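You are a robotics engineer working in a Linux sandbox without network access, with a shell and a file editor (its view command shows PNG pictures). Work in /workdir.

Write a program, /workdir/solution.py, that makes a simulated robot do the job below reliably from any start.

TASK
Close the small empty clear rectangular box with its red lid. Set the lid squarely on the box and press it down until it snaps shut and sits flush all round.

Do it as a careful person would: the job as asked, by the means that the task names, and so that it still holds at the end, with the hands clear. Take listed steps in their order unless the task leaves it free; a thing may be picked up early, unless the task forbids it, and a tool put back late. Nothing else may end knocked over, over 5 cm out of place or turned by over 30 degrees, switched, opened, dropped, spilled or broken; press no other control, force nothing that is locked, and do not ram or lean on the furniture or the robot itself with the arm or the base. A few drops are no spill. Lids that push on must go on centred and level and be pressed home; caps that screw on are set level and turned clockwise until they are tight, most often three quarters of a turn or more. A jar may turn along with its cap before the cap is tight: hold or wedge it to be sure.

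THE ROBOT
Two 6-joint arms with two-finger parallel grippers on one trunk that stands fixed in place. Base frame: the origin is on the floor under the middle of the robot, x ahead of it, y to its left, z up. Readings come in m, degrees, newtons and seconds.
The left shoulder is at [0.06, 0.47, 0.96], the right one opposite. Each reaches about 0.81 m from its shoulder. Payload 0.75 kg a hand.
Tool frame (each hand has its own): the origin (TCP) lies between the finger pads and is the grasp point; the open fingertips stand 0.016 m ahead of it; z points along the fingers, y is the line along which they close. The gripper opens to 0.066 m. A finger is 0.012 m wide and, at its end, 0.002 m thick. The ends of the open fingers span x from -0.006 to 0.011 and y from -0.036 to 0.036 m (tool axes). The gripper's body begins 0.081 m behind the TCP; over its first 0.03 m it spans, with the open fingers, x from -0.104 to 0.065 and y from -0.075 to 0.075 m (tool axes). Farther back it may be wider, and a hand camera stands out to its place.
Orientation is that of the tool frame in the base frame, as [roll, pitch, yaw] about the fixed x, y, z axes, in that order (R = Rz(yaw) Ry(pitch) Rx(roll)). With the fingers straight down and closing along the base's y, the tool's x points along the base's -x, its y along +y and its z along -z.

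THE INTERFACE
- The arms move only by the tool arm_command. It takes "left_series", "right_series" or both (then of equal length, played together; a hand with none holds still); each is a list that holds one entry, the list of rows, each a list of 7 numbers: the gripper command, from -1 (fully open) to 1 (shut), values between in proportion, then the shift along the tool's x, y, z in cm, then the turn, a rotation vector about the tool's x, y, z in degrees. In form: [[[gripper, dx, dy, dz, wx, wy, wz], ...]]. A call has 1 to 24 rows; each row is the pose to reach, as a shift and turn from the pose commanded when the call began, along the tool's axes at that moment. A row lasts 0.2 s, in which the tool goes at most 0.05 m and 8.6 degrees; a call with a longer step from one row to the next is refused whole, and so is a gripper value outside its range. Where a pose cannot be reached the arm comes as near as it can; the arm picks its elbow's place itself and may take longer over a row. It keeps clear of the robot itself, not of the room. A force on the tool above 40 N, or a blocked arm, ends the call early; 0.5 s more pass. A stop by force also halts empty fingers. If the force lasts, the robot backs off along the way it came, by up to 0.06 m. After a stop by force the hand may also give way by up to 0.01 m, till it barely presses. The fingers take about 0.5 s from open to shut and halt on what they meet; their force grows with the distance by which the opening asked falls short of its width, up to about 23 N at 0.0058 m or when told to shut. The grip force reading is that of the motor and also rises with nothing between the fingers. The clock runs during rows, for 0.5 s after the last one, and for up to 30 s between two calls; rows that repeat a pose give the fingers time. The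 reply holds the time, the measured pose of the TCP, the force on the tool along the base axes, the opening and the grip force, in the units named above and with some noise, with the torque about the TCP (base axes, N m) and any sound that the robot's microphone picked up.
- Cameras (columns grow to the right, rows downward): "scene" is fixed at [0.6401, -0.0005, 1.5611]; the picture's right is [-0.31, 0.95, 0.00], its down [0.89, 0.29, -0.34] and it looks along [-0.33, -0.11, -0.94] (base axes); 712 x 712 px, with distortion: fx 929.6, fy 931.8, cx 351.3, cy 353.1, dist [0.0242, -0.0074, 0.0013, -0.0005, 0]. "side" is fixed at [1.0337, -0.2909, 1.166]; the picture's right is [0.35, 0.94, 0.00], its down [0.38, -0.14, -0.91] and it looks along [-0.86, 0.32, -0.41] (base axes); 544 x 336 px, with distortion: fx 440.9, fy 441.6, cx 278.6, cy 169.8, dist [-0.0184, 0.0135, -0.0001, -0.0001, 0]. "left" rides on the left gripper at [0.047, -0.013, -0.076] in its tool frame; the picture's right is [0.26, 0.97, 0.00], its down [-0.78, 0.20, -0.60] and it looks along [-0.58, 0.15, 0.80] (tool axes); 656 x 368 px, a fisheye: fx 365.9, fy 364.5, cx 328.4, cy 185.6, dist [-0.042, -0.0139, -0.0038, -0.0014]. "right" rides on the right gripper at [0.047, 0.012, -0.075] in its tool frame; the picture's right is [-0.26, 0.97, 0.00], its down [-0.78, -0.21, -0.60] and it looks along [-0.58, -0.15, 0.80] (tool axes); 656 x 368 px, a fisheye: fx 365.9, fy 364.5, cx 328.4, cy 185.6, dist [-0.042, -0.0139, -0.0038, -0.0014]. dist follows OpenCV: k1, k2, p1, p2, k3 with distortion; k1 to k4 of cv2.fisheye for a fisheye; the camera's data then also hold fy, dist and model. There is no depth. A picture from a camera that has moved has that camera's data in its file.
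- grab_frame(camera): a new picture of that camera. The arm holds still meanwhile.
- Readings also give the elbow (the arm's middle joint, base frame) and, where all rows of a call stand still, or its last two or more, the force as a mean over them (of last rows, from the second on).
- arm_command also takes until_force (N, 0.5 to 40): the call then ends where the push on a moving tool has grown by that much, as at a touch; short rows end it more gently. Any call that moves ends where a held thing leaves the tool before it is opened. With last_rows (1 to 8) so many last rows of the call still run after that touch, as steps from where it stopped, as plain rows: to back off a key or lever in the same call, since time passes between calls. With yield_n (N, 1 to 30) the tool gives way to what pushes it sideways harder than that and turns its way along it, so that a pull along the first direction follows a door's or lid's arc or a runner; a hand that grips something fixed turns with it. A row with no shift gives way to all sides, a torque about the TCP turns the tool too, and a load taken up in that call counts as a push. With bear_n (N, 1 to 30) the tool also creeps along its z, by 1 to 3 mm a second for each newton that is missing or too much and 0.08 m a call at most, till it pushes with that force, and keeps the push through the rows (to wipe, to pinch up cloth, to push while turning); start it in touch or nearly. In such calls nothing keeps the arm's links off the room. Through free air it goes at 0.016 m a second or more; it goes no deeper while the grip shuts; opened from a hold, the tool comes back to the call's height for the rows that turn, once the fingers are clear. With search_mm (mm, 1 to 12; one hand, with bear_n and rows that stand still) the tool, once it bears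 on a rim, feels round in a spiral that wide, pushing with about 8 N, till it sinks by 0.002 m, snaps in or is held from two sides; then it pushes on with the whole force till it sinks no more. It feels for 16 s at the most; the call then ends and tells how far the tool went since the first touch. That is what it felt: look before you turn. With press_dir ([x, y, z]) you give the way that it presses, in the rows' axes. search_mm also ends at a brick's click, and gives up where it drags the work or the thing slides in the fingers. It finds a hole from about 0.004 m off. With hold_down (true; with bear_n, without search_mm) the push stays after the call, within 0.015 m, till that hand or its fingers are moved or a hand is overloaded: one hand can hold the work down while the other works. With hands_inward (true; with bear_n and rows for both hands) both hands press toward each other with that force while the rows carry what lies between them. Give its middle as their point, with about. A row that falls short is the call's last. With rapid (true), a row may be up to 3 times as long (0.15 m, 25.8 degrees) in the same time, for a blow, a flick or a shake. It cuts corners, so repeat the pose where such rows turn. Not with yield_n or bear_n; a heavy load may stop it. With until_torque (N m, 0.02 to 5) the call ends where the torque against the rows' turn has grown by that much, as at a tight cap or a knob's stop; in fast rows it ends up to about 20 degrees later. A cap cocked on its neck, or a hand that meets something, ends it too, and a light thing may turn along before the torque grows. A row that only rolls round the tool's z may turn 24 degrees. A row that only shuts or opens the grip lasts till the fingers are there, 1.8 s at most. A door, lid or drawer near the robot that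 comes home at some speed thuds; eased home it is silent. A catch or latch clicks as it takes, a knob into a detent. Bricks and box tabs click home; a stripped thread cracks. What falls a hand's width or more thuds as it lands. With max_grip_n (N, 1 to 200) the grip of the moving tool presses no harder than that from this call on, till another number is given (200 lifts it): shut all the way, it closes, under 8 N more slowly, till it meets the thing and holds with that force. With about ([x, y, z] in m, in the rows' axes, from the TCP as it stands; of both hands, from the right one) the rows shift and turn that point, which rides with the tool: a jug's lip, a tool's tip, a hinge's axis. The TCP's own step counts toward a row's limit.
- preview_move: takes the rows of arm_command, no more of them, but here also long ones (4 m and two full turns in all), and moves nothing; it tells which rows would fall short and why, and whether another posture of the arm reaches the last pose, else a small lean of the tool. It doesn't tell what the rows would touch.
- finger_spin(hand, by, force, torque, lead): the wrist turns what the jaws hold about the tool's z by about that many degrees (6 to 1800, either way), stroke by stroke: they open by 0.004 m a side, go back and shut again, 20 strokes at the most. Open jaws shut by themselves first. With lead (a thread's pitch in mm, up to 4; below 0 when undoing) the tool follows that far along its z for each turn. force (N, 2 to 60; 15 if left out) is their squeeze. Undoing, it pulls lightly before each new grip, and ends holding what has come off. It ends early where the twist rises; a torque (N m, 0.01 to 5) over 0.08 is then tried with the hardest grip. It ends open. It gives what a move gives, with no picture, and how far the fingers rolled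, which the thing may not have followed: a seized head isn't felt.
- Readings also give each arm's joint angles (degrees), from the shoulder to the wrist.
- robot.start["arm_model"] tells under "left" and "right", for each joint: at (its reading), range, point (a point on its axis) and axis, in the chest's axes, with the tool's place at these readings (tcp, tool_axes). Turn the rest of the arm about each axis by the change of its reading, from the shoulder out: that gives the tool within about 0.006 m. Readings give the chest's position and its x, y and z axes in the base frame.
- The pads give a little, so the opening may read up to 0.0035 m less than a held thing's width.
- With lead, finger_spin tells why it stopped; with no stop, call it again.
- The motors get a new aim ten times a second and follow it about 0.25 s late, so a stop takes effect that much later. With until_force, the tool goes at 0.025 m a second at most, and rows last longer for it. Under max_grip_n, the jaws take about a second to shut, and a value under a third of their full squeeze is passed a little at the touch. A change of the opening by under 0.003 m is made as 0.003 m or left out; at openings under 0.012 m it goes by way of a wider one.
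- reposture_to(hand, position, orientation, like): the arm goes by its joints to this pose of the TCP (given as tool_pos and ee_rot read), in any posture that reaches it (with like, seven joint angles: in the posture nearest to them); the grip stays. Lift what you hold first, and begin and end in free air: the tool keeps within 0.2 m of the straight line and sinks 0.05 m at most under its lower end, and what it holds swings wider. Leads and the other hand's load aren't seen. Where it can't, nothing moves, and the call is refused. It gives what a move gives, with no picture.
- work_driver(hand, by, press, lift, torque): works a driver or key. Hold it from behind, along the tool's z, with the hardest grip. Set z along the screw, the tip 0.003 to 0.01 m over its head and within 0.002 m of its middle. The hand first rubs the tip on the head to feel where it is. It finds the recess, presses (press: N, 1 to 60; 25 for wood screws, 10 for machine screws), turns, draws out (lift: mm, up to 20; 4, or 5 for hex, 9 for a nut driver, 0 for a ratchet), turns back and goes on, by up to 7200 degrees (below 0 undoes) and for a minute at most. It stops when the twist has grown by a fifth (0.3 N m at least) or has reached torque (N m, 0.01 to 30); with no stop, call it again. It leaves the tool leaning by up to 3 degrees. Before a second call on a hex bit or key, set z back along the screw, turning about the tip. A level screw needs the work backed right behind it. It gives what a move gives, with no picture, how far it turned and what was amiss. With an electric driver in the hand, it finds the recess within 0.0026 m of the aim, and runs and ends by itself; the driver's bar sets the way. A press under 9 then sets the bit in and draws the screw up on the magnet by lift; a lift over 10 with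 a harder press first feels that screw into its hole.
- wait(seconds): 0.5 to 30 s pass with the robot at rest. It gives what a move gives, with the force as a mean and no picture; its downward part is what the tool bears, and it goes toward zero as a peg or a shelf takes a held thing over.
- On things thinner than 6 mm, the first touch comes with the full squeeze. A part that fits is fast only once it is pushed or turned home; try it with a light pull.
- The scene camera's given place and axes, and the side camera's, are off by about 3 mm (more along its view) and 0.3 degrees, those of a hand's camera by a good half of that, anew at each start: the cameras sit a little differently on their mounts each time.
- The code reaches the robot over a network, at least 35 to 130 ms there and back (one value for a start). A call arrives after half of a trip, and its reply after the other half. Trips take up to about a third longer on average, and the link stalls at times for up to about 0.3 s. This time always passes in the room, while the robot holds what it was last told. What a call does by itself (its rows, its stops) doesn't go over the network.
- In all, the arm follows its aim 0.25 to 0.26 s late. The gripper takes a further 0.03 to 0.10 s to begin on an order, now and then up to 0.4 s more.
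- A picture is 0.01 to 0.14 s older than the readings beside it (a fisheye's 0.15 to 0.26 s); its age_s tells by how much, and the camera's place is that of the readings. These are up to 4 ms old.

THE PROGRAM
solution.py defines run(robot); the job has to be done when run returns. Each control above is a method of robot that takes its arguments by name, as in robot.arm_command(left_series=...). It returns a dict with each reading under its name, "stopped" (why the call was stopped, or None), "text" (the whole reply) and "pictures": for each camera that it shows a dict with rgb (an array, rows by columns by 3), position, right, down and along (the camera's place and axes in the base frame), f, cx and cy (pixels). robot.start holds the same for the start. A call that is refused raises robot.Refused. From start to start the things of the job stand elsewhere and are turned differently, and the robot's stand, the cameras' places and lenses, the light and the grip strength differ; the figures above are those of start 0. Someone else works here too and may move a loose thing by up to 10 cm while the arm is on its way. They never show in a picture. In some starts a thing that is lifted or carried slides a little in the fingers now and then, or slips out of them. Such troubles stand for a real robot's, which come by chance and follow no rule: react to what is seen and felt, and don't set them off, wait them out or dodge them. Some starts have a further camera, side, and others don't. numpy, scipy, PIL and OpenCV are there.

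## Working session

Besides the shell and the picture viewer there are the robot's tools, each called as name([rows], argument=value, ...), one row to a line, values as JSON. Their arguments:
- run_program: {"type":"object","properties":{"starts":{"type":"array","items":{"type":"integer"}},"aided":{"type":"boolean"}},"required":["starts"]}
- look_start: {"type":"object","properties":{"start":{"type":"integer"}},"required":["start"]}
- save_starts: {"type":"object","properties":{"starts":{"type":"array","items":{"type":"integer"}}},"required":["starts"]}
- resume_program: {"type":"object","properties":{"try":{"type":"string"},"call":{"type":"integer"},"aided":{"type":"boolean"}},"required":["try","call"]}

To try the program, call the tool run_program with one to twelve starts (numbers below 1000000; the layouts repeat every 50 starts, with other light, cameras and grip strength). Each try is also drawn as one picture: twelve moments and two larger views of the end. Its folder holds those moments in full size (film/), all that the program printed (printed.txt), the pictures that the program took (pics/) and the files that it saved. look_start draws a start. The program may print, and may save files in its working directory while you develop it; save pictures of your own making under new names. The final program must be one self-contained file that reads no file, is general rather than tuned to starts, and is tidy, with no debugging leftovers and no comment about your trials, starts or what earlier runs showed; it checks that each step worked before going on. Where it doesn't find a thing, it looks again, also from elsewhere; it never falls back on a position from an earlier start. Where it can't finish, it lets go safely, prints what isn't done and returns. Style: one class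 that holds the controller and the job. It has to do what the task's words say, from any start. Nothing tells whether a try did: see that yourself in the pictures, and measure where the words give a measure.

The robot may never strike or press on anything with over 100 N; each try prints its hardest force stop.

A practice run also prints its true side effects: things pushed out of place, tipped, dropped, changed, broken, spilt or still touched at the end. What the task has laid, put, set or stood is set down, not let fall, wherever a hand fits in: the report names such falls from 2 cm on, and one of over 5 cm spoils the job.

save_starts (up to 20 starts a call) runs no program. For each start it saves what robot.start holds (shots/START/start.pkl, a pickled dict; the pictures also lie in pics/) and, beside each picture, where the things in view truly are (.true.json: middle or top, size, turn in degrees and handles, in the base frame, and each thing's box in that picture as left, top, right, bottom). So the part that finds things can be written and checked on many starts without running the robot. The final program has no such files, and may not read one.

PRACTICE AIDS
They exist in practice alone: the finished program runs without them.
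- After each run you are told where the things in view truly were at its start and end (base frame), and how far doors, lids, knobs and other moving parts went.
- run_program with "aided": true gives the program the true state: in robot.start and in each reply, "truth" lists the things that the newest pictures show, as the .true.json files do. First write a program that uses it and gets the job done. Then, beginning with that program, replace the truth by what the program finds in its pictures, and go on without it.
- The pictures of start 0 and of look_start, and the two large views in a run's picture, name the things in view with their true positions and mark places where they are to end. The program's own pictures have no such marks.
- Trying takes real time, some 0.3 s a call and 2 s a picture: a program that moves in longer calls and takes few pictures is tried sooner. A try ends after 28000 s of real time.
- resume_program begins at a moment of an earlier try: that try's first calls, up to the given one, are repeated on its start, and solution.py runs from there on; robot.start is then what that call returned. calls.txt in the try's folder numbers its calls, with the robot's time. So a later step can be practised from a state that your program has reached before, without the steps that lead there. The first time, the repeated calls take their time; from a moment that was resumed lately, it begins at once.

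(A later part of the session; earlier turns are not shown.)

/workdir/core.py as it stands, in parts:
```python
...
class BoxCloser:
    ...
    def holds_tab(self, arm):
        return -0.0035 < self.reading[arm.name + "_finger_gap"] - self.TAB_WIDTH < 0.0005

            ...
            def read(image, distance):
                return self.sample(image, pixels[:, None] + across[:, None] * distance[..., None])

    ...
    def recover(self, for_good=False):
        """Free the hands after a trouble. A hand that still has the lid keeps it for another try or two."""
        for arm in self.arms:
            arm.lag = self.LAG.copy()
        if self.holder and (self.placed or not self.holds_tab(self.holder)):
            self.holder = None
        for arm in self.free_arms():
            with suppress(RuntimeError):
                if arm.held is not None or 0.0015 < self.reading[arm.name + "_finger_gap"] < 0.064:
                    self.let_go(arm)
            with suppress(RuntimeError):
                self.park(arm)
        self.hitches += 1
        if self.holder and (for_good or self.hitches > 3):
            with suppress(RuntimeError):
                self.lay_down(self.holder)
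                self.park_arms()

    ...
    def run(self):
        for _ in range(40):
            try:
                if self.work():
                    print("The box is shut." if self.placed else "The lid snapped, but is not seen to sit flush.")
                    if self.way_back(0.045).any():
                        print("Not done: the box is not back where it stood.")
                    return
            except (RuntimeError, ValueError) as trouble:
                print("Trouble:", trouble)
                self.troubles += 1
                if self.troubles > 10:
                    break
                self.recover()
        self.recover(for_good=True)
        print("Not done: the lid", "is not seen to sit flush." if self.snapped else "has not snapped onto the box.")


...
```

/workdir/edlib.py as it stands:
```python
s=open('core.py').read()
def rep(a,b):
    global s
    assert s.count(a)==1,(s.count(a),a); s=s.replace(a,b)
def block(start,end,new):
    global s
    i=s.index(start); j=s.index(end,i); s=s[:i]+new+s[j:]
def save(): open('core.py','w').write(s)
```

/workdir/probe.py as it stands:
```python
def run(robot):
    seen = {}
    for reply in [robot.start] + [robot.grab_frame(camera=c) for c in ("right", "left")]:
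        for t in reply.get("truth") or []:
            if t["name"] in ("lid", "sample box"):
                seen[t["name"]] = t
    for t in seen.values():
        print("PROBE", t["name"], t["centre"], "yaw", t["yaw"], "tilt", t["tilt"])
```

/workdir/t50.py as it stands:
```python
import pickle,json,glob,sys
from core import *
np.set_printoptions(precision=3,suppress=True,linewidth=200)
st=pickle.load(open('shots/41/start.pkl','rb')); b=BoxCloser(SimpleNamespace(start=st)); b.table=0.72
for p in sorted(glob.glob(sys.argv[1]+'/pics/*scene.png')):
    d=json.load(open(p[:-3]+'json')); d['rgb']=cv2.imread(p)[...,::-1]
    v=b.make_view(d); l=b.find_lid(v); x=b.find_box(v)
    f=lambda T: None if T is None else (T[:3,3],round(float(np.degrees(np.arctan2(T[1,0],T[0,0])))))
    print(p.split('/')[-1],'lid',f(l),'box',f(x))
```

run_program(starts=[1348,1349,1300,1301,1302,1303,1304,1305,1306,1307,1308,1309])

```text
start 1348: the program ran to its end; ended at 101 s after 61 calls; force stops 0; side effects: none; picture: runs/110_start1348/film.png
truly, at the start (base frame, m): sample box middle [0.455, -0.016, 0.75], turned 50.0 degrees; lid middle [0.53, -0.177, 0.738], turned -135.0 degrees
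truly, at the end (base frame, m): sample box middle [0.46, -0.006, 0.75], turned 50.0 degrees; storage box middle [0.494, 0.416, 0.788], turned -129.0 degrees; cord lock middle [0.45, 0.697, 0.73], turned -53.0 degrees; plastic dish middle [0.399, 0.724, 0.739], turned -135.0 degrees; burred cord lock middle [0.423, 0.72, 0.73], turned -87.0 degrees; cord lock middle [0.456, 0.712, 0.73], turned -173.0 degrees; cord lock without plunger middle [0.399, 0.741, 0.73], turned -95.0 degrees; cord lock middle [0.36, 0.75, 0.73], turned -125.0 degrees; cord lock middle [0.456, 0.728, 0.73], turned 5.0 degrees; cord lock middle [0.383, 0.755, 0.73], turned 15.0 degrees; cord lock middle [0.453, 0.745, 0.73], turned -145.0 degrees; cord lock middle [0.422, 0.756, 0.73], turned -165.0 degrees; burred cord lock middle [0.444, 0.76, 0.73], turned -105.0 degrees; cord lock middle [0.397, 0.781, 0.73], turned 65.0 degrees
truly, parts that move: kitchen scale tare button slides from 0 (shut) to 2 (open) mm: -0 at the start, -0 to -0 on the way, -0 at the end
The box is shut.

start 1349: the program ran to its end; ended at 106 s after 63 calls; force stops 0; side effects: none; picture: runs/110_start1349/film.png
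truly, at the start (base frame, m): sample box middle [0.272, 0.072, 0.75], turned -47.0 degrees; lid middle [0.46, -0.177, 0.738], turned -135.0 degrees; storage box middle [0.423, 0.416, 0.788], turned -129.0 degrees
truly, at the end (base frame, m): sample box middle [0.265, 0.077, 0.75], turned -46.0 degrees; storage box middle [0.423, 0.416, 0.788], turned -129.0 degrees; burred cord lock middle [0.302, 0.673, 0.73], turned -50.0 degrees; cord lock middle [0.379, 0.697, 0.73], turned -53.0 degrees; cord lock middle [0.385, 0.712, 0.73], turned -173.0 degrees; plastic dish middle [0.328, 0.724, 0.739], turned -135.0 degrees; burred cord lock middle [0.352, 0.72, 0.73], turned -87.0 degrees; cord lock middle [0.385, 0.728, 0.73], turned 5.0 degrees; cord lock without plunger middle [0.328, 0.741, 0.73], turned -95.0 degrees; black cord lock plunger middle [0.285, 0.744, 0.73], slid to -0.0 (shut 0.0, open 0.003); cord lock middle [0.382, 0.745, 0.73], turned -145.0 degrees; cord lock middle [0.289, 0.75, 0.73], turned -125.0 degrees; cord lock middle [0.312, 0.755, 0.73], turned 15.0 degrees; cord lock middle [0.351, 0.756, 0.73], turned -165.0 degrees; round tub middle [0.617, 0.62, 0.774], turned -135.0 degrees; burred cord lock middle [0.373, 0.76, 0.73], turned -105.0 degrees
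truly, parts that move: black cord lock plunger slides from 0 (shut) to 3 (open) mm: -0 at the start, -0 to -0 on the way, -0 at the end; kitchen scale tare button slides from 0 (shut) to 2 (open) mm: -0 at the start, -0 to -0 on the way, -0 at the end
The box is shut.

start 1300: the program ran to its end; ended at 187 s after 112 calls; force stops 0; side effects: none; picture: runs/110_start1300/film.png
truly, at the start (base frame, m): sample box middle [0.519, -0.037, 0.75], turned -63.0 degrees; lid middle [0.601, -0.177, 0.738], turned -135.0 degrees; storage box middle [0.564, 0.416, 0.788], turned -129.0 degrees
truly, at the end (base frame, m): sample box middle [0.521, -0.045, 0.75], turned -62.0 degrees; storage box middle [0.564, 0.416, 0.788], turned -129.0 degrees; plastic dish middle [0.47, 0.724, 0.739], turned -135.0 degrees; burred cord lock middle [0.494, 0.72, 0.73], turned -87.0 degrees; cord lock without plunger middle [0.469, 0.741, 0.73], turned -95.0 degrees; cord lock middle [0.454, 0.755, 0.73], turned 15.0 degrees
truly, parts that move: kitchen scale tare button slides from 0 (shut) to 2 (open) mm: -0 at the start, -0 to -0 on the way, -0 at the end
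Trouble: the right arm was stopped: stopped in row 8 (right hand): the held thing left the tool; the commanded pose is now the measured one
The box is shut.

start 1301: the program ran to its end; ended at 168 s after 101 calls; force stops 0; side effects: none; picture: runs/110_start1301/film.png
truly, at the start (base frame, m): sample box middle [0.439, -0.046, 0.75], turned 126.0 degrees; lid middle [0.53, -0.177, 0.738], turned -135.0 degrees; storage box middle [0.494, 0.416, 0.788], turned -129.0 degrees
truly, at the end (base frame, m): sample box middle [0.444, -0.052, 0.75], turned 126.0 degrees; storage box middle [0.494, 0.416, 0.788], turned -129.0 degrees
truly, parts that move: kitchen scale tare button slides from 0 (shut) to 2 (open) mm: -0 at the start, -0 to -0 on the way, -0 at the end
Trouble: the rim was not seen below the lid
The box is shut.

start 1302: the program ran to its end; ended at 100 s after 60 calls; force stops 0; side effects: none; picture: runs/110_start1302/film.png
truly, at the start (base frame, m): sample box middle [0.453, 0.059, 0.75], turned -142.0 degrees; lid middle [0.46, -0.177, 0.738], turned -135.0 degrees; storage box middle [0.423, 0.416, 0.788], turned -129.0 degrees; kitchen scale middle [0.679, 0.021, 0.729], turned -45.0 degrees; kitchen scale tare button middle [0.657, -0.078, 0.739], slid to -0.0 (shut 0.0, open 0.002)
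truly, at the end (base frame, m): sample box middle [0.463, 0.063, 0.75], turned -142.0 degrees; storage box middle [0.423, 0.416, 0.788], turned -129.0 degrees; plastic dish middle [0.328, 0.724, 0.739], turned -135.0 degrees; cord lock without plunger middle [0.328, 0.741, 0.73], turned -95.0 degrees; cord lock middle [0.289, 0.75, 0.73], turned -125.0 degrees; cord lock middle [0.312, 0.755, 0.73], turned 15.0 degrees; cord lock middle [0.351, 0.756, 0.73], turned -165.0 degrees; cord lock middle [0.327, 0.781, 0.73], turned 65.0 degrees
truly, parts that move: kitchen scale tare button slides from 0 (shut) to 2 (open) mm: -0 at the start, -0 to -0 on the way, -0 at the end; burred cord lock plunger slides from 0 (shut) to 3 (open) mm: -0 at the start, -0 to -0 on the way, -0 at the end; black cord lock plunger slides from 0 (shut) to 3 (open) mm: -0 at the start, -0 to -0 on the way, -0 at the end
The box is shut.

start 1303: the program ran to its end; ended at 153 s after 89 calls; force stops 0; side effects: none; picture: runs/110_start1303/film.png
truly, at the start (base frame, m): sample box middle [0.397, 0.04, 0.75], turned -22.0 degrees; lid middle [0.53, -0.177, 0.738], turned -135.0 degrees; kitchen scale tare button middle [0.728, -0.078, 0.739], slid to -0.0 (shut 0.0, open 0.002); storage box middle [0.494, 0.416, 0.788], turned -129.0 degrees
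truly, at the end (base frame, m): sample box middle [0.41, 0.04, 0.75], turned -21.0 degrees; storage box middle [0.494, 0.416, 0.788], turned -129.0 degrees; plastic dish middle [0.399, 0.724, 0.739], turned -135.0 degrees
truly, parts that move: kitchen scale tare button slides from 0 (shut) to 2 (open) mm: -0 at the start, -0 to -0 on the way, -0 at the end
The box is shut.

start 1304: the program ran to its end; ended at 92 s after 55 calls; force stops 0; side effects: none; picture: runs/110_start1304/film.png
truly, at the start (base frame, m): sample box middle [0.434, 0.049, 0.75], turned 34.0 degrees; lid middle [0.53, -0.177, 0.738], turned -135.0 degrees
truly, at the end (base frame, m): sample box middle [0.447, 0.054, 0.75], turned 35.0 degrees; storage box middle [0.494, 0.416, 0.788], turned -129.0 degrees; burred cord lock plunger middle [0.377, 0.667, 0.73], slid to -0.0 (shut 0.0, open 0.003); burred cord lock middle [0.373, 0.673, 0.73], turned -50.0 degrees; black cord lock plunger middle [0.454, 0.691, 0.73], slid to -0.0 (shut 0.0, open 0.003); cord lock middle [0.45, 0.697, 0.73], turned -53.0 degrees; plastic dish middle [0.399, 0.724, 0.739], turned -135.0 degrees; burred cord lock plunger middle [0.423, 0.713, 0.73], slid to -0.0 (shut 0.0, open 0.003); burred cord lock middle [0.423, 0.72, 0.73], turned -87.0 degrees; cord lock middle [0.456, 0.712, 0.73], turned -173.0 degrees; cord lock middle [0.456, 0.728, 0.73], turned 5.0 degrees; black cord lock plunger middle [0.447, 0.74, 0.73], slid to -0.0 (shut 0.0, open 0.003); cord lock middle [0.453, 0.745, 0.73], turned -145.0 degrees
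truly, parts that move: burred cord lock plunger slides from 0 (shut) to 3 (open) mm: -0 at the start, -0 to -0 on the way, -0 at the end; black cord lock plunger slides from 0 (shut) to 3 (open) mm: -0 at the start, -0 to -0 on the way, -0 at the end; kitchen scale tare button slides from 0 (shut) to 2 (open) mm: -0 at the start, -0 to -0 on the way, -0 at the end
The box is shut.

start 1305: the program ran to its end; ended at 104 s after 58 calls; force stops 0; side effects: none; picture: runs/110_start1305/film.png
truly, at the start (base frame, m): sample box middle [0.396, -0.027, 0.75], turned -31.0 degrees; lid middle [0.495, -0.141, 0.738], turned -135.0 degrees; storage box middle [0.458, 0.451, 0.788], turned -129.0 degrees; kitchen scale tare button middle [0.692, -0.043, 0.739], slid to -0.0 (shut 0.0, open 0.002); kitchen scale middle [0.714, 0.057, 0.729], turned -45.0 degrees
truly, at the end (base frame, m): sample box middle [0.408, -0.028, 0.75], turned -29.0 degrees; storage box middle [0.458, 0.451, 0.788], turned -129.0 degrees; cord lock middle [0.414, 0.732, 0.73], turned -53.0 degrees; burred cord lock plunger middle [0.388, 0.748, 0.73], slid to -0.0 (shut 0.0, open 0.003); plastic dish middle [0.364, 0.759, 0.739], turned -135.0 degrees; burred cord lock middle [0.387, 0.755, 0.73], turned -87.0 degrees; cord lock middle [0.42, 0.747, 0.73], turned -173.0 degrees; cord lock middle [0.421, 0.764, 0.73], turned 5.0 degrees; cord lock without plunger middle [0.363, 0.776, 0.73], turned -95.0 degrees; black cord lock plunger middle [0.32, 0.779, 0.73], slid to -0.0 (shut 0.0, open 0.003); cord lock middle [0.325, 0.785, 0.73], turned -125.0 degrees; cord lock middle [0.348, 0.79, 0.73], turned 15.0 degrees
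truly, parts that move: kitchen scale tare button slides from 0 (shut) to 2 (open) mm: -0 at the start, -0 to -0 on the way, -0 at the end; burred cord lock plunger slides from 0 (shut) to 3 (open) mm: -0 at the start, -0 to -0 on the way, -0 at the end; black cord lock plunger slides from 0 (shut) to 3 (open) mm: -0 at the start, -0 to -0 on the way, -0 at the end
The box is shut.

start 1306: the program ran to its end; ended at 145 s after 87 calls; force stops 0; side effects: none; picture: runs/110_start1306/film.png
truly, at the start (base frame, m): sample box middle [0.438, 0.038, 0.75], turned 132.0 degrees; lid middle [0.53, -0.177, 0.738], turned -135.0 degrees; storage box middle [0.493, 0.416, 0.788], turned -129.0 degrees
truly, at the end (base frame, m): sample box middle [0.447, 0.035, 0.75], turned 134.0 degrees; storage box middle [0.493, 0.416, 0.788], turned -129.0 degrees; plastic dish middle [0.399, 0.724, 0.739], turned -135.0 degrees
truly, parts that move: kitchen scale tare button slides from 0 (shut) to 2 (open) mm: -0 at the start, -0 to -0 on the way, -0 at the end
The box is shut.

start 1307: the program ran to its end; ended at 121 s after 71 calls; force stops 0; side effects: none; picture: runs/110_start1307/film.png
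truly, at the start (base frame, m): sample box middle [0.346, 0.11, 0.75], turned -106.0 degrees; lid middle [0.35, -0.1, 0.738], turned -180.0 degrees; kitchen scale tare button middle [0.559, -0.17, 0.739], slid to -0.0 (shut 0.0, open 0.002); sanding block middle [0.6, -0.265, 0.735], turned -178.0 degrees; kitchen scale middle [0.645, -0.115, 0.729], turned -90.0 degrees; marker pen middle [0.73, -0.285, 0.729], turned -100.0 degrees; ink pad middle [0.605, -0.445, 0.728], turned -90.0 degrees
truly, at the end (base frame, m): sample box middle [0.348, 0.117, 0.75], turned -105.0 degrees; rubber stamp middle [0.575, -0.345, 0.759], turned -180.0 degrees; ink pad middle [0.605, -0.445, 0.728], turned -90.0 degrees; lid middle [0.348, 0.117, 0.779], turned 75.0 degrees; sanding block middle [0.6, -0.265, 0.735], turned -178.0 degrees
truly, parts that move: kitchen scale tare button slides from 0 (shut) to 2 (open) mm: -0 at the start, -0 to -0 on the way, -0 at the end
The box is shut.

start 1308: the program ran to its end; ended at 142 s after 83 calls; force stops 0; side effects: none; picture: runs/110_start1308/film.png
truly, at the start (base frame, m): sample box middle [0.395, 0.025, 0.75], turned -36.0 degrees; lid middle [0.53, -0.177, 0.738], turned -135.0 degrees; storage box middle [0.494, 0.416, 0.788], turned -129.0 degrees; kitchen scale tare button middle [0.728, -0.078, 0.739], slid to -0.0 (shut 0.0, open 0.002)
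truly, at the end (base frame, m): sample box middle [0.402, 0.02, 0.75], turned -35.0 degrees; storage box middle [0.494, 0.416, 0.788], turned -129.0 degrees; plastic dish middle [0.399, 0.724, 0.739], turned -135.0 degrees; cord lock without plunger middle [0.399, 0.741, 0.73], turned -95.0 degrees; cord lock middle [0.36, 0.75, 0.73], turned -125.0 degrees; cord lock middle [0.422, 0.756, 0.73], turned -165.0 degrees; cord lock middle [0.397, 0.781, 0.73], turned 65.0 degrees
truly, parts that move: kitchen scale tare button slides from 0 (shut) to 2 (open) mm: -0 at the start, -0 to -0 on the way, -0 at the end
The box is shut.

start 1309: the program ran to its end; ended at 423 s after 241 calls; force stops 1, the hardest at 40 N; side effects: none; picture: runs/110_start1309/film.png
truly, at the start (base frame, m): sample box middle [0.367, 0.142, 0.75], turned 69.0 degrees; lid middle [0.495, -0.141, 0.738], turned -135.0 degrees; storage box middle [0.458, 0.451, 0.788], turned -129.0 degrees; kitchen scale tare button middle [0.692, -0.043, 0.739], slid to -0.0 (shut 0.0, open 0.002); kitchen scale middle [0.714, 0.057, 0.729], turned -45.0 degrees
truly, at the end (base frame, m): sample box middle [0.37, 0.14, 0.75], turned 74.0 degrees; storage box middle [0.458, 0.487, 0.788], turned -133.0 degrees; lid middle [0.37, 0.14, 0.779], turned 74.0 degrees; plastic dish middle [0.364, 0.759, 0.739], turned -135.0 degrees
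truly, parts that move: kitchen scale tare button slides from 0 (shut) to 2 (open) mm: -0 at the start, -0 to -0 on the way, -0 at the end; black cord lock plunger slides from 0 (shut) to 3 (open) mm: -0 at the start, -0 to -0 on the way, -0 at the end
Trouble: the right arm was stopped: stopped in row 8 (right hand): the held thing left the tool; the commanded pose is now the measured one
Trouble: the right arm was stopped: stopped in row 7 (right hand): the held thing left the tool; the commanded pose is now the measured one
Trouble: the right arm was stopped: stopped in row 10 (right hand): the held thing left the tool; the commanded pose is now the measured one
Trouble: the rim was not seen below the lid
Trouble: the left arm was stopped: stopped in row 5 (left hand): the force on the tool passed its limit at 40 N (the readings are from after the stop); the commanded pose is now the measured one
Trouble: the rim was not seen below the hand
Trouble: the right arm cannot reach along that way
Trouble: the right arm cannot reach along that way
The box is shut.
```

View /workdir/runs/110_start1309/film.png

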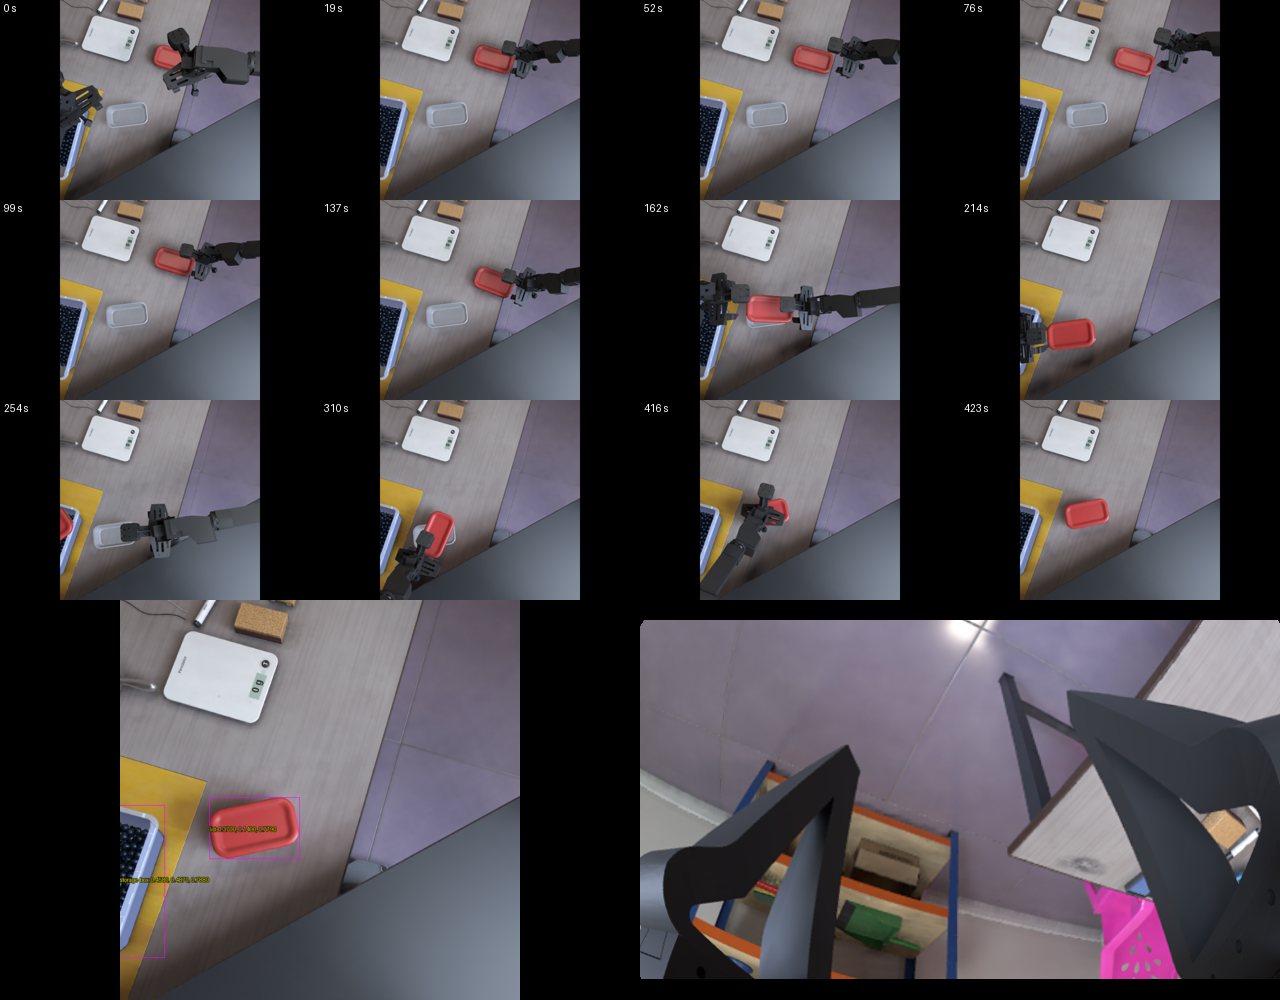

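```bash
cd /workdir && python3 t50.py runs/110_start1309; ls runs/110_start1309/pics | grep png | sed 's/.png//' | tr '\n' ' '; echo; awk '$4=="grab_frame"{printf "%s(%ss) ",$1,$2}' runs/110_start1309/calls.txt
```

```text
000_scene.png lid None box (array([0.365, 0.142, 0.775]), 69)
004_scene.png lid (array([ 0.496, -0.143,  0.722]), 45) box (array([0.365, 0.142, 0.775]), 69)
035_scene.png lid (array([ 0.495, -0.139,  0.727]), 46) box (array([0.365, 0.142, 0.775]), 69)
063_scene.png lid (array([ 0.485, -0.141,  0.723]), 44) box (array([0.365, 0.142, 0.775]), 69)
095_scene.png lid (array([ 0.406, -0.096,  0.715]), 40) box (array([0.365, 0.142, 0.775]), 69)
121_scene.png lid None box None
153_scene.png lid None box None
158_scene.png lid None box (array([0.318, 0.218, 0.78 ]), 70)
165_scene.png lid None box None
179_scene.png lid None box (array([0.318, 0.218, 0.78 ]), 70)
204_scene.png lid (array([0.317, 0.21 , 0.779]), 129) box None
243_scene.png lid None box None
262_scene.png lid (array([0.324, 0.227, 0.765]), 70) box None
277_scene.png lid (array([0.37 , 0.139, 0.765]), 74) box None
000_left 000_right 000_scene 000_side 004_scene 008_right 010_right 016_right 025_right 027_right 035_scene 039_right 041_right 045_right 053_right 056_right 063_scene 067_right 069_right 074_right 083_right 085_right 087_right 095_scene 099_right 101_right 104_right 110_right 113_right 115_right 117_right 120_right 121_scene 127_left 131_left 136_left 141_left 147_left 150_left 152_left 153_scene 155_left 158_scene 160_left 162_left 164_left 165_scene 169_left 175_right 179_scene 181_left 187_right 189_right 204_scene 207_left 209_left 212_left 218_left 220_left 226_right 228_right 233_left 236_left 238_left 240_left 242_left 243_scene 246_left 248_left 262_scene 265_left 277_scene 
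3(5.9s) 6(13.2s) 8(15.3s) 13(21.5s) 20(31.3s) 22(33.4s) 28(45.4s) 31(51.8s) 33(53.9s) 36(57.4s) 43(67.1s) 45(69.2s) 51(80.7s) 54(87.4s) 56(89.4s) 60(94.3s) 67(104.3s) 69(106.4s) 71(109.1s) 77(121.1s) 80(129.0s) 82(131.3s) 85(135.1s) 90(142.2s) 92(144.3s) 94(147.6s) 96(150.6s) 98(153.5s) 99(153.7s) 104(163.6s) 108(168.7s) 112(173.8s) 117(180.6s) 122(191.8s) 124(194.5s) 126(196.5s) 127(196.6s) 129(198.5s) 132(204.7s) 134(208.5s) 136(211.4s) 138(213.9s) 139(214.1s) 143(218.9s) 148(232.5s) 151(239.8s) 153(243.6s) 158(255.9s) 160(257.8s) 173(293.6s) 176(300.6s) 178(302.6s) 181(306.1s) 186(313.0s) 188(315.2s) 193(329.3s) 195(331.1s) 200(343.8s) 202(347.1s) 204(351.1s) 206(355.2s) 208(359.3s) 209(359.4s) 212(362.7s) 214(364.8s) 227(393.8s) 230(399.3s) 241(423.0s) 
```

```bash
cd /workdir && cp core.py core_v19.py && cat > e11.py <<'E'
from edlib import *
rep("""        if self.holder and (self.placed or not self.holds_tab(self.holder)):
            self.holder = None
""","""        if self.holder and (self.placed or not self.holds_tab(self.holder)):
            if not self.placed:  # A slip says nothing against the place that the lid was bound for.
                del self.holder.setbacks[-1:]
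            self.holder = None
""")
rep("for _ in range(40):\n            try:","for _ in range(50):\n            try:")
rep("if self.troubles > 10:","if self.troubles > 13:")
save()
E
python3 e11.py && diff core_v19.py core.py; cp core.py final_e.py; cp core.py solution.py; python3 -c "import ast;ast.parse(open('solution.py').read());print('ok')"
```

```text
1033a1034,1035
>             if not self.placed:  # A slip says nothing against the place that the lid was bound for.
>                 del self.holder.setbacks[-1:]
1062c1064
<         for _ in range(40):
---
>         for _ in range(50):
1072c1074
<                 if self.troubles > 10:
---
>                 if self.troubles > 13:
ok
```

run_program(starts=[1310,1311,1312,1313,1314,1315,1316,1317,1318,1319,1320,1359])

```text
start 1310: the program ran to its end; ended at 101 s after 63 calls; force stops 0; side effects: none; picture: runs/111_start1310/film.png
truly, at the start (base frame, m): sample box middle [0.346, 0.156, 0.75], turned -89.0 degrees; storage box middle [0.458, 0.451, 0.788], turned -129.0 degrees; lid middle [0.495, -0.141, 0.738], turned -135.0 degrees
truly, at the end (base frame, m): sample box middle [0.343, 0.163, 0.75], turned -88.0 degrees; storage box middle [0.458, 0.451, 0.788], turned -129.0 degrees; lid middle [0.343, 0.163, 0.779], turned -88.0 degrees; plastic dish middle [0.364, 0.759, 0.739], turned -135.0 degrees
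truly, parts that move: kitchen scale tare button slides from 0 (shut) to 2 (open) mm: -0 at the start, -0 to -0 on the way, -0 at the end
The box is shut.

start 1311: the program ran to its end; ended at 97 s after 60 calls; force stops 0; side effects: none; picture: runs/111_start1311/film.png
truly, at the start (base frame, m): sample box middle [0.355, 0.127, 0.75], turned -87.0 degrees; lid middle [0.53, -0.106, 0.738], turned -135.0 degrees; storage box middle [0.493, 0.487, 0.788], turned -129.0 degrees
truly, at the end (base frame, m): sample box middle [0.352, 0.135, 0.75], turned -87.0 degrees; storage box middle [0.493, 0.487, 0.788], turned -129.0 degrees; lid middle [0.352, 0.135, 0.779], turned -87.0 degrees
truly, parts that move: kitchen scale tare button slides from 0 (shut) to 2 (open) mm: -0 at the start, -0 to -0 on the way, -0 at the end
The box is shut.

start 1312: the program ran to its end; ended at 135 s after 80 calls; force stops 0; side effects: none; picture: runs/111_start1312/film.png
truly, at the start (base frame, m): sample box middle [0.371, 0.052, 0.75], turned -77.0 degrees; lid middle [0.53, -0.106, 0.738], turned -135.0 degrees; storage box middle [0.493, 0.487, 0.788], turned -129.0 degrees; kitchen scale middle [0.75, 0.092, 0.729], turned -45.0 degrees; kitchen scale tare button middle [0.728, -0.008, 0.739], slid to -0.0 (shut 0.0, open 0.002)
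truly, at the end (base frame, m): sample box middle [0.37, 0.057, 0.75], turned -77.0 degrees; storage box middle [0.493, 0.487, 0.788], turned -129.0 degrees
truly, parts that move: kitchen scale tare button slides from 0 (shut) to 2 (open) mm: -0 at the start, -0 to -0 on the way, -0 at the end
Trouble: the right arm was stopped: stopped in row 10 (right hand): the held thing left the tool; the commanded pose is now the measured one
The box is shut.

start 1313: the program ran to its end; ended at 90 s after 55 calls; force stops 0; side effects: none; picture: runs/111_start1313/film.png
truly, at the start (base frame, m): sample box middle [0.395, 0.042, 0.75], turned -139.0 degrees; lid middle [0.53, -0.106, 0.738], turned -135.0 degrees; kitchen scale tare button middle [0.728, -0.008, 0.739], slid to -0.0 (shut 0.0, open 0.002)
truly, at the end (base frame, m): sample box middle [0.403, 0.049, 0.75], turned -139.0 degrees; storage box middle [0.494, 0.486, 0.788], turned -129.0 degrees
truly, parts that move: kitchen scale tare button slides from 0 (shut) to 2 (open) mm: -0 at the start, -0 to -0 on the way, -0 at the end
The box is shut.

start 1314: the program ran to its end; ended at 172 s after 100 calls; force stops 0; side effects: none; picture: runs/111_start1314/film.png
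truly, at the start (base frame, m): sample box middle [0.336, 0.082, 0.75], turned -12.0 degrees; lid middle [0.35, -0.1, 0.738], turned -180.0 degrees; storage box middle [0.743, 0.345, 0.788], turned -174.0 degrees; kitchen scale tare button middle [0.559, -0.17, 0.739], slid to -0.0 (shut 0.0, open 0.002); sanding block middle [0.6, -0.265, 0.735], turned -178.0 degrees; kitchen scale middle [0.645, -0.115, 0.729], turned -90.0 degrees; rubber stamp middle [0.575, -0.345, 0.759], turned -180.0 degrees
truly, at the end (base frame, m): sample box middle [0.385, 0.013, 0.75], turned -10.0 degrees; rubber stamp middle [0.575, -0.345, 0.759], turned -180.0 degrees; ink pad middle [0.605, -0.445, 0.728], turned -90.0 degrees; sanding block middle [0.6, -0.265, 0.735], turned -178.0 degrees
truly, parts that move: kitchen scale tare button slides from 0 (shut) to 2 (open) mm: -0 at the start, -0 to -0 on the way, -0 at the end
Trouble: the rim was not seen below the hand
The box is shut.

start 1315: the program ran to its end; ended at 145 s after 88 calls; force stops 0; side effects: none; picture: runs/111_start1315/film.png
truly, at the start (base frame, m): sample box middle [0.419, 0.07, 0.75], turned 152.0 degrees; lid middle [0.53, -0.177, 0.738], turned -135.0 degrees; kitchen scale tare button middle [0.728, -0.078, 0.739], slid to -0.0 (shut 0.0, open 0.002); storage box middle [0.493, 0.416, 0.788], turned -129.0 degrees
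truly, at the end (base frame, m): sample box middle [0.431, 0.066, 0.75], turned 153.0 degrees; storage box middle [0.493, 0.416, 0.788], turned -129.0 degrees
truly, parts that move: kitchen scale tare button slides from 0 (shut) to 2 (open) mm: -0 at the start, -0 to -0 on the way, -0 at the end
The box is shut.

start 1316: the program ran to its end; ended at 103 s after 60 calls; force stops 0; side effects: none; picture: runs/111_start1316/film.png
truly, at the start (base frame, m): sample box middle [0.485, -0.038, 0.75], turned 59.0 degrees; lid middle [0.53, -0.177, 0.738], turned -135.0 degrees; storage box middle [0.493, 0.416, 0.788], turned -129.0 degrees
truly, at the end (base frame, m): sample box middle [0.491, -0.023, 0.75], turned 60.0 degrees; storage box middle [0.493, 0.416, 0.788], turned -129.0 degrees; cord lock middle [0.449, 0.697, 0.73], turned -53.0 degrees; plastic dish middle [0.399, 0.724, 0.739], turned -135.0 degrees; burred cord lock middle [0.423, 0.72, 0.73], turned -87.0 degrees; cord lock without plunger middle [0.398, 0.741, 0.73], turned -95.0 degrees; cord lock middle [0.36, 0.75, 0.73], turned -125.0 degrees; cord lock middle [0.383, 0.755, 0.73], turned 15.0 degrees; cord lock middle [0.453, 0.745, 0.73], turned -145.0 degrees; cord lock middle [0.422, 0.756, 0.73], turned -165.0 degrees; burred cord lock middle [0.444, 0.76, 0.73], turned -105.0 degrees; cord lock middle [0.397, 0.781, 0.73], turned 65.0 degrees
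truly, parts that move: kitchen scale tare button slides from 0 (shut) to 2 (open) mm: -0 at the start, -0 to -0 on the way, -0 at the end
The box is shut.

start 1317: the program ran to its end; ended at 144 s after 85 calls; force stops 0; side effects: none; picture: runs/111_start1317/film.png
truly, at the start (base frame, m): sample box middle [0.37, 0.093, 0.75], turned 126.0 degrees; lid middle [0.53, -0.177, 0.738], turned -135.0 degrees; storage box middle [0.494, 0.416, 0.788], turned -129.0 degrees
truly, at the end (base frame, m): sample box middle [0.376, 0.081, 0.75], turned 126.0 degrees; storage box middle [0.494, 0.416, 0.788], turned -129.0 degrees; lid middle [0.376, 0.081, 0.779], turned -54.0 degrees
truly, parts that move: black cord lock plunger slides from 0 (shut) to 3 (open) mm: -0 at the start, -0 to -0 on the way, -0 at the end; kitchen scale tare button slides from 0 (shut) to 2 (open) mm: -0 at the start, -0 to -0 on the way, -0 at the end
The box is shut.

start 1318: the program ran to its end; ended at 199 s after 114 calls; force stops 0; side effects: none; picture: runs/111_start1318/film.png
truly, at the start (base frame, m): sample box middle [0.397, 0.093, 0.75], turned 150.0 degrees; storage box middle [0.458, 0.451, 0.788], turned -129.0 degrees; lid middle [0.495, -0.141, 0.738], turned -135.0 degrees
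truly, at the end (base frame, m): sample box middle [0.41, 0.084, 0.75], turned 151.0 degrees; storage box middle [0.458, 0.451, 0.788], turned -129.0 degrees; plastic dish middle [0.364, 0.759, 0.739], turned -135.0 degrees; lid middle [0.41, 0.084, 0.779], turned -29.0 degrees
truly, parts that move: black cord lock plunger slides from 0 (shut) to 3 (open) mm: -0 at the start, -0 to -0 on the way, -0 at the end; kitchen scale tare button slides from 0 (shut) to 2 (open) mm: -0 at the start, -0 to -0 on the way, -0 at the end
Trouble: the right arm was stopped: stopped in row 6 (right hand): the held thing left the tool; the commanded pose is now the measured one
The box is shut.

start 1319: the program ran to its end; ended at 143 s after 88 calls; force stops 0; side effects: none; picture: runs/111_start1319/film.png
truly, at the start (base frame, m): sample box middle [0.465, 0.116, 0.75], turned 150.0 degrees; lid middle [0.566, -0.141, 0.738], turned -135.0 degrees; storage box middle [0.529, 0.451, 0.788], turned -129.0 degrees
truly, at the end (base frame, m): sample box middle [0.479, 0.108, 0.75], turned 151.0 degrees; storage box middle [0.529, 0.451, 0.788], turned -129.0 degrees; plastic dish middle [0.435, 0.759, 0.739], turned -135.0 degrees; lid middle [0.479, 0.108, 0.779], turned -29.0 degrees
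truly, parts that move: kitchen scale tare button slides from 0 (shut) to 2 (open) mm: -0 at the start, -0 to -0 on the way, -0 at the end
The box is shut.

start 1320: the program ran to its end; ended at 157 s after 97 calls; force stops 0; side effects: none; picture: runs/111_start1320/film.png
truly, at the start (base frame, m): sample box middle [0.39, 0.107, 0.75], turned 179.0 degrees; storage box middle [0.494, 0.416, 0.788], turned -129.0 degrees; lid middle [0.53, -0.177, 0.738], turned -135.0 degrees; kitchen scale tare button middle [0.728, -0.078, 0.739], slid to -0.0 (shut 0.0, open 0.002)
truly, at the end (base frame, m): sample box middle [0.403, 0.104, 0.75], turned 180.0 degrees; storage box middle [0.494, 0.416, 0.788], turned -129.0 degrees; plastic dish middle [0.399, 0.724, 0.739], turned -135.0 degrees; lid middle [0.403, 0.104, 0.779], turned -1.0 degrees
truly, parts that move: kitchen scale tare button slides from 0 (shut) to 2 (open) mm: -0 at the start, -0 to -0 on the way, -0 at the end; black cord lock plunger slides from 0 (shut) to 3 (open) mm: -0 at the start, -0 to -0 on the way, -0 at the end
The box is shut.

start 1359: the program ran to its end; ended at 137 s after 82 calls; force stops 0; side effects: none; picture: runs/111_start1359/film.png
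truly, at the start (base frame, m): sample box middle [0.367, 0.142, 0.75], turned 69.0 degrees; lid middle [0.495, -0.141, 0.738], turned -135.0 degrees; storage box middle [0.458, 0.451, 0.788], turned -129.0 degrees
truly, at the end (base frame, m): sample box middle [0.374, 0.149, 0.75], turned 71.0 degrees; storage box middle [0.458, 0.451, 0.788], turned -129.0 degrees; lid middle [0.374, 0.149, 0.779], turned -109.0 degrees; plastic dish middle [0.364, 0.759, 0.739], turned -135.0 degrees
truly, parts that move: black cord lock plunger slides from 0 (shut) to 3 (open) mm: -0 at the start, -0 to -0 on the way, -0 at the end; kitchen scale tare button slides from 0 (shut) to 2 (open) mm: -0 at the start, -0 to -0 on the way, -0 at the end
Trouble: the right arm was stopped: stopped in row 5 (right hand): the held thing left the tool; the commanded pose is now the measured one
The box is shut.
```

```bash
cd /workdir && python3 t50.py runs/111_start1314; awk 'NR<=12' runs/111_start1314/calls.txt | tr '\n' ';'; echo; for s in 1312 1318 1359; do echo == $s; python3 t50.py runs/111_start$s | sed -n 2,3p; awk 'NR>=16 && NR<=27{printf "%s:%s:%s ",$1,$2,substr($4,1,1)}' runs/111_start$s/calls.txt; echo; done; cp probe.py solution.py
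```

```text
000_scene.png lid (array([ 0.35 , -0.103,  0.723]), 0) box (array([0.333, 0.08 , 0.773]), 167)
004_scene.png lid (array([ 0.35 , -0.103,  0.722]), 0) box (array([0.334, 0.081, 0.77 ]), 167)
012_scene.png lid (array([ 0.35 , -0.103,  0.722]), 0) box (array([0.37 , 0.004, 0.771]), 170)
013_scene.png lid (array([ 0.35 , -0.103,  0.723]), 0) box (array([0.37 , 0.005, 0.772]), 170)
052_scene.png lid None box (array([0.367, 0.007, 0.775]), 170)
088_scene.png lid None box None
106_scene.png lid (array([0.384, 0.007, 0.766]), 170) box None
123_scene.png lid (array([0.384, 0.012, 0.765]), 170) box None
1 3.2 s arm_command;2 6.0 s arm_command;3 6.1 s grab_frame;4 15.1 s arm_command;5 17.1 s arm_command;6 17.2 s grab_frame;7 19.2 s arm_command;8 22.6 s arm_command;9 22.6 s grab_frame;10 23.0 s grab_frame;11 32.5 s arm_command;12 34.7 s arm_command;
== 1312
004_scene.png lid (array([ 0.527, -0.101,  0.728]), 45) box (array([0.362, 0.059, 0.784]), 102)
031_scene.png lid (array([ 0.508, -0.104,  0.723]), 52) box (array([0.363, 0.059, 0.783]), 102)
16:26.2:g 17:28.3:a 18:28.4:g 19:31.4:a 20:33.9:a 21:35.9:a 22:37.7:a 23:41.0:a 24:41.1:g 25:45.2:a 26:47.7:a 27:47.8:g 
== 1318
004_scene.png lid (array([ 0.491, -0.142,  0.73 ]), 45) box (array([0.393, 0.094, 0.776]), 150)
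036_scene.png lid (array([ 0.496, -0.136,  0.73 ]), 45) box (array([0.393, 0.094, 0.776]), 150)
16:31.5:a 17:33.6:a 18:35.3:a 19:37.2:a 20:37.3:g 21:39.5:a 22:39.6:g 23:43.1:a 24:45.2:a 25:47.2:a 26:49.3:a 27:52.4:a 
== 1359
004_scene.png lid (array([ 0.5  , -0.142,  0.732]), 45) box (array([0.371, 0.142, 0.777]), 69)
033_scene.png lid (array([ 0.503, -0.138,  0.732]), 47) box (array([0.371, 0.142, 0.777]), 69)
16:27.7:a 17:29.6:a 18:29.8:g 19:31.9:a 20:32.0:g 21:34.2:a 22:37.1:a 23:39.1:a 24:41.2:a 25:44.0:a 26:44.2:g 27:48.1:a 
```

resume_program(try="runs/111_start1312", call=78, aided=true)

```text
start 1312: the program ran to its end; ended at 131 s after 2 calls; force stops 0; side effects: none; picture: runs/112_start1312/film.png
truly, at the start (base frame, m): sample box middle [0.371, 0.052, 0.75], turned -77.0 degrees; lid middle [0.53, -0.106, 0.738], turned -135.0 degrees; storage box middle [0.493, 0.487, 0.788], turned -129.0 degrees; kitchen scale middle [0.75, 0.092, 0.729], turned -45.0 degrees; kitchen scale tare button middle [0.728, -0.008, 0.739], slid to -0.0 (shut 0.0, open 0.002)
truly, at the end (base frame, m): sample box middle [0.37, 0.057, 0.75], turned -77.0 degrees; lid middle [0.37, 0.057, 0.779], turned -77.0 degrees; kitchen scale tare button middle [0.728, -0.008, 0.739], slid to -0.0 (shut 0.0, open 0.002); kitchen scale middle [0.75, 0.092, 0.729], turned -45.0 degrees
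truly, parts that move: kitchen scale tare button slides from 0 (shut) to 2 (open) mm: -0 at the start, -0 to -0 on the way, -0 at the end
PROBE sample box [0.37, 0.057, 0.75] yaw -77.0 tilt 0
PROBE lid [0.37, 0.057, 0.779] yaw -77.0 tilt 0
```

resume_program(try="runs/111_start1313", call=53, aided=true)

```text
start 1313: the program ran to its end; ended at 86 s after 2 calls; force stops 0; side effects: none; picture: runs/113_start1313/film.png
truly, at the start (base frame, m): sample box middle [0.395, 0.042, 0.75], turned -139.0 degrees; lid middle [0.53, -0.106, 0.738], turned -135.0 degrees; kitchen scale tare button middle [0.728, -0.008, 0.739], slid to -0.0 (shut 0.0, open 0.002)
truly, at the end (base frame, m): sample box middle [0.403, 0.049, 0.75], turned -139.0 degrees; lid middle [0.403, 0.049, 0.779], turned -139.0 degrees; kitchen scale tare button middle [0.728, -0.008, 0.739], slid to -0.0 (shut 0.0, open 0.002); kitchen scale middle [0.75, 0.092, 0.729], turned -45.0 degrees
truly, parts that move: kitchen scale tare button slides from 0 (shut) to 2 (open) mm: -0 at the start, -0 to -0 on the way, -0 at the end
PROBE sample box [0.403, 0.049, 0.75] yaw -139.0 tilt 0
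PROBE lid [0.403, 0.049, 0.779] yaw -139.0 tilt 0
```

resume_program(try="runs/111_start1314", call=98, aided=true)

```text
start 1314: the program ran to its end; ended at 167 s after 2 calls; force stops 0; side effects: none; picture: runs/114_start1314/film.png
truly, at the start (base frame, m): sample box middle [0.336, 0.082, 0.75], turned -12.0 degrees; lid middle [0.35, -0.1, 0.738], turned -180.0 degrees; storage box middle [0.743, 0.345, 0.788], turned -174.0 degrees; kitchen scale tare button middle [0.559, -0.17, 0.739], slid to -0.0 (shut 0.0, open 0.002); sanding block middle [0.6, -0.265, 0.735], turned -178.0 degrees; kitchen scale middle [0.645, -0.115, 0.729], turned -90.0 degrees; rubber stamp middle [0.575, -0.345, 0.759], turned -180.0 degrees
truly, at the end (base frame, m): sample box middle [0.385, 0.013, 0.75], turned -10.0 degrees; lid middle [0.385, 0.013, 0.779], turned 170.0 degrees; kitchen scale tare button middle [0.559, -0.17, 0.739], slid to -0.0 (shut 0.0, open 0.002); kitchen scale middle [0.645, -0.115, 0.729], turned -90.0 degrees; sanding block middle [0.6, -0.265, 0.735], turned -178.0 degrees; rubber stamp middle [0.575, -0.345, 0.759], turned -180.0 degrees
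truly, parts that move: kitchen scale tare button slides from 0 (shut) to 2 (open) mm: -0 at the start, -0 to -0 on the way, -0 at the end
PROBE sample box [0.385, 0.013, 0.75] yaw -10.0 tilt 0
PROBE lid [0.385, 0.013, 0.779] yaw 170.0 tilt 0
```

resume_program(try="runs/111_start1315", call=86, aided=true)

```text
start 1315: the program ran to its end; ended at 141 s after 2 calls; force stops 0; side effects: none; picture: runs/115_start1315/film.png
truly, at the start (base frame, m): sample box middle [0.419, 0.07, 0.75], turned 152.0 degrees; lid middle [0.53, -0.177, 0.738], turned -135.0 degrees; kitchen scale tare button middle [0.728, -0.078, 0.739], slid to -0.0 (shut 0.0, open 0.002); storage box middle [0.493, 0.416, 0.788], turned -129.0 degrees
truly, at the end (base frame, m): sample box middle [0.431, 0.066, 0.75], turned 153.0 degrees; lid middle [0.431, 0.066, 0.779], turned -27.0 degrees; kitchen scale middle [0.75, 0.021, 0.729], turned -45.0 degrees; kitchen scale tare button middle [0.728, -0.078, 0.739], slid to -0.0 (shut 0.0, open 0.002); storage box middle [0.493, 0.416, 0.788], turned -129.0 degrees
truly, parts that move: kitchen scale tare button slides from 0 (shut) to 2 (open) mm: -0 at the start, -0 to -0 on the way, -0 at the end
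PROBE sample box [0.431, 0.066, 0.75] yaw 153.0 tilt 0
PROBE lid [0.431, 0.066, 0.779] yaw -27.0 tilt 0
```

resume_program(try="runs/111_start1316", call=58, aided=true)

```text
start 1316: the program ran to its end; ended at 99 s after 2 calls; force stops 0; side effects: none; picture: runs/116_start1316/film.png
truly, at the start (base frame, m): sample box middle [0.485, -0.038, 0.75], turned 59.0 degrees; lid middle [0.53, -0.177, 0.738], turned -135.0 degrees; storage box middle [0.493, 0.416, 0.788], turned -129.0 degrees
truly, at the end (base frame, m): sample box middle [0.491, -0.023, 0.75], turned 60.0 degrees; lid middle [0.491, -0.023, 0.779], turned -120.0 degrees; storage box middle [0.493, 0.416, 0.788], turned -129.0 degrees; kitchen scale tare button middle [0.728, -0.078, 0.739], slid to -0.0 (shut 0.0, open 0.002); kitchen scale middle [0.75, 0.021, 0.729], turned -45.0 degrees; burred cord lock middle [0.372, 0.673, 0.73], turned -50.0 degrees; sanding block middle [0.824, -0.117, 0.735], turned -133.0 degrees; cord lock middle [0.449, 0.697, 0.73], turned -53.0 degrees; plastic dish middle [0.399, 0.724, 0.739], turned -135.0 degrees; burred cord lock middle [0.423, 0.72, 0.73], turned -87.0 degrees; cord lock middle [0.456, 0.712, 0.73], turned -173.0 degrees; cord lock without plunger middle [0.398, 0.741, 0.73], turned -95.0 degrees; cord lock middle [0.36, 0.75, 0.73], turned -125.0 degrees; cord lock middle [0.456, 0.728, 0.73], turned 5.0 degrees; cord lock middle [0.383, 0.755, 0.73], turned 15.0 degrees; cord lock middle [0.453, 0.745, 0.73], turned -145.0 degrees
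truly, parts that move: kitchen scale tare button slides from 0 (shut) to 2 (open) mm: -0 at the start, -0 to -0 on the way, -0 at the end
PROBE sample box [0.491, -0.023, 0.75] yaw 60.0 tilt 0
PROBE lid [0.491, -0.023, 0.779] yaw -120.0 tilt 0
```

```bash
cd /workdir && cp final_e.py solution.py && cmp solution.py runs/111_start1359/solution.py && echo restored
```

```text
restored
```

```bash
cd /workdir && cmp solution.py final_e.py && cmp solution.py runs/111_start1359/solution.py && echo "solution.py is the tested version"; grep -nE '^(import|from|class|def) ' solution.py; echo '-- file access / aids / debug:'; grep -nE 'open\(|pickle|truth|imwrite|np\.(load|save)|sleep|TODO|breakpoint' solution.py; echo '-- prints:'; grep -n 'print(' solution.py | cut -c1-140; echo '-- comments:'; grep -oE '# .*' solution.py | grep -v -- '----' | cut -c1-130; python3 - <<'E'
import re
s=open('/workdir/solution.py').read()
print('unused methods:',[m for m in re.findall(r'    def (\w+)',s) if len(re.findall(r'\b'+m+r'\b',s))<2 and m!='__init__'])
E
```

```text
solution.py is the tested version
6:import itertools
7:from contextlib import suppress
8:from operator import itemgetter
9:from types import SimpleNamespace
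11:import cv2
12:import numpy as np
13:from numpy.linalg import inv, norm
14:from scipy.ndimage import gaussian_filter
15:from scipy.spatial import ConvexHull
16:from scipy.spatial.transform import Rotation
19:def pose(shift=(0, 0, 0), turn=(0, 0, 0)):
27:def apply(matrix, points):
31:def unit(vectors):
35:def between(start, end):
41:def moved(start, step):
46:def raised(start, height):
50:def levelled(start, height=None):
56:def tilt(matrix):
60:def ring(length, width, radius, height, spacing):
72:class BoxCloser:
1081:def run(robot):
-- file access / aids / debug:
-- prints:
1067:                    print("The box is shut." if self.placed else "The lid snapped, but is not seen to sit flush.")
1069:                        print("Not done: the box is not back where it stood.")
1072:                print("Trouble:", trouble)
1078:        print("Not done: the lid", "is not seen to sit flush." if self.snapped else "has not snapped onto the box.")
-- comments:
# The lid's frame lies in the middle of its skirt's lower edge, x along its length.
# The box's frame is that of a lid lying loose in its seat. The rim is a round bead.
# The lid is carried, and its held end hooked over the rim, with its far end raised by this angle.
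# The corners of a fingertip in the tool's frame, and the tool with its fingers down.
# How far each joint stops short of its aim, going down and going up, and how much that may differ.
# Both hands reach well here.
# The hand's camera, and the (x, z) that it has to stay ahead of or above: the robot's own platform.
# Points up the front and rear edges of both fingers when they are ajar, the four tips first.
# Where the lid and the box were first seen.
# The direction in which a hand has come to the box unhindered.
# Orange and pink are not the lid's red.
# This much of an outline counts, even if less of it is in view.
# From high above, the tabs look dark rather than red.
# Something far darker than the lid may be an arm in front of it.
# The two hands meet unless they lean apart.
# A small lean is the hand's, not the thing's.
# From afar, a level lid may seem to lean or to lie too low.
# The lid hides all that is ahead of the fingertips.
# The walls and the bottom have edges too, but at odd heights and angles.
# The more upright the hand, the more of the rim the tab hides.
# Pushing on keeps the hook against the rim.
# A far end that has come down on the rim slips into place with a waggle.
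# More lean than a hand has.
# The loaded arm bends outward and would drag the box.
# Slide the box back to where it stood.
# The arm trails its aim.
# A slip says nothing against the place that the lid was bound for.
unused methods: []
```

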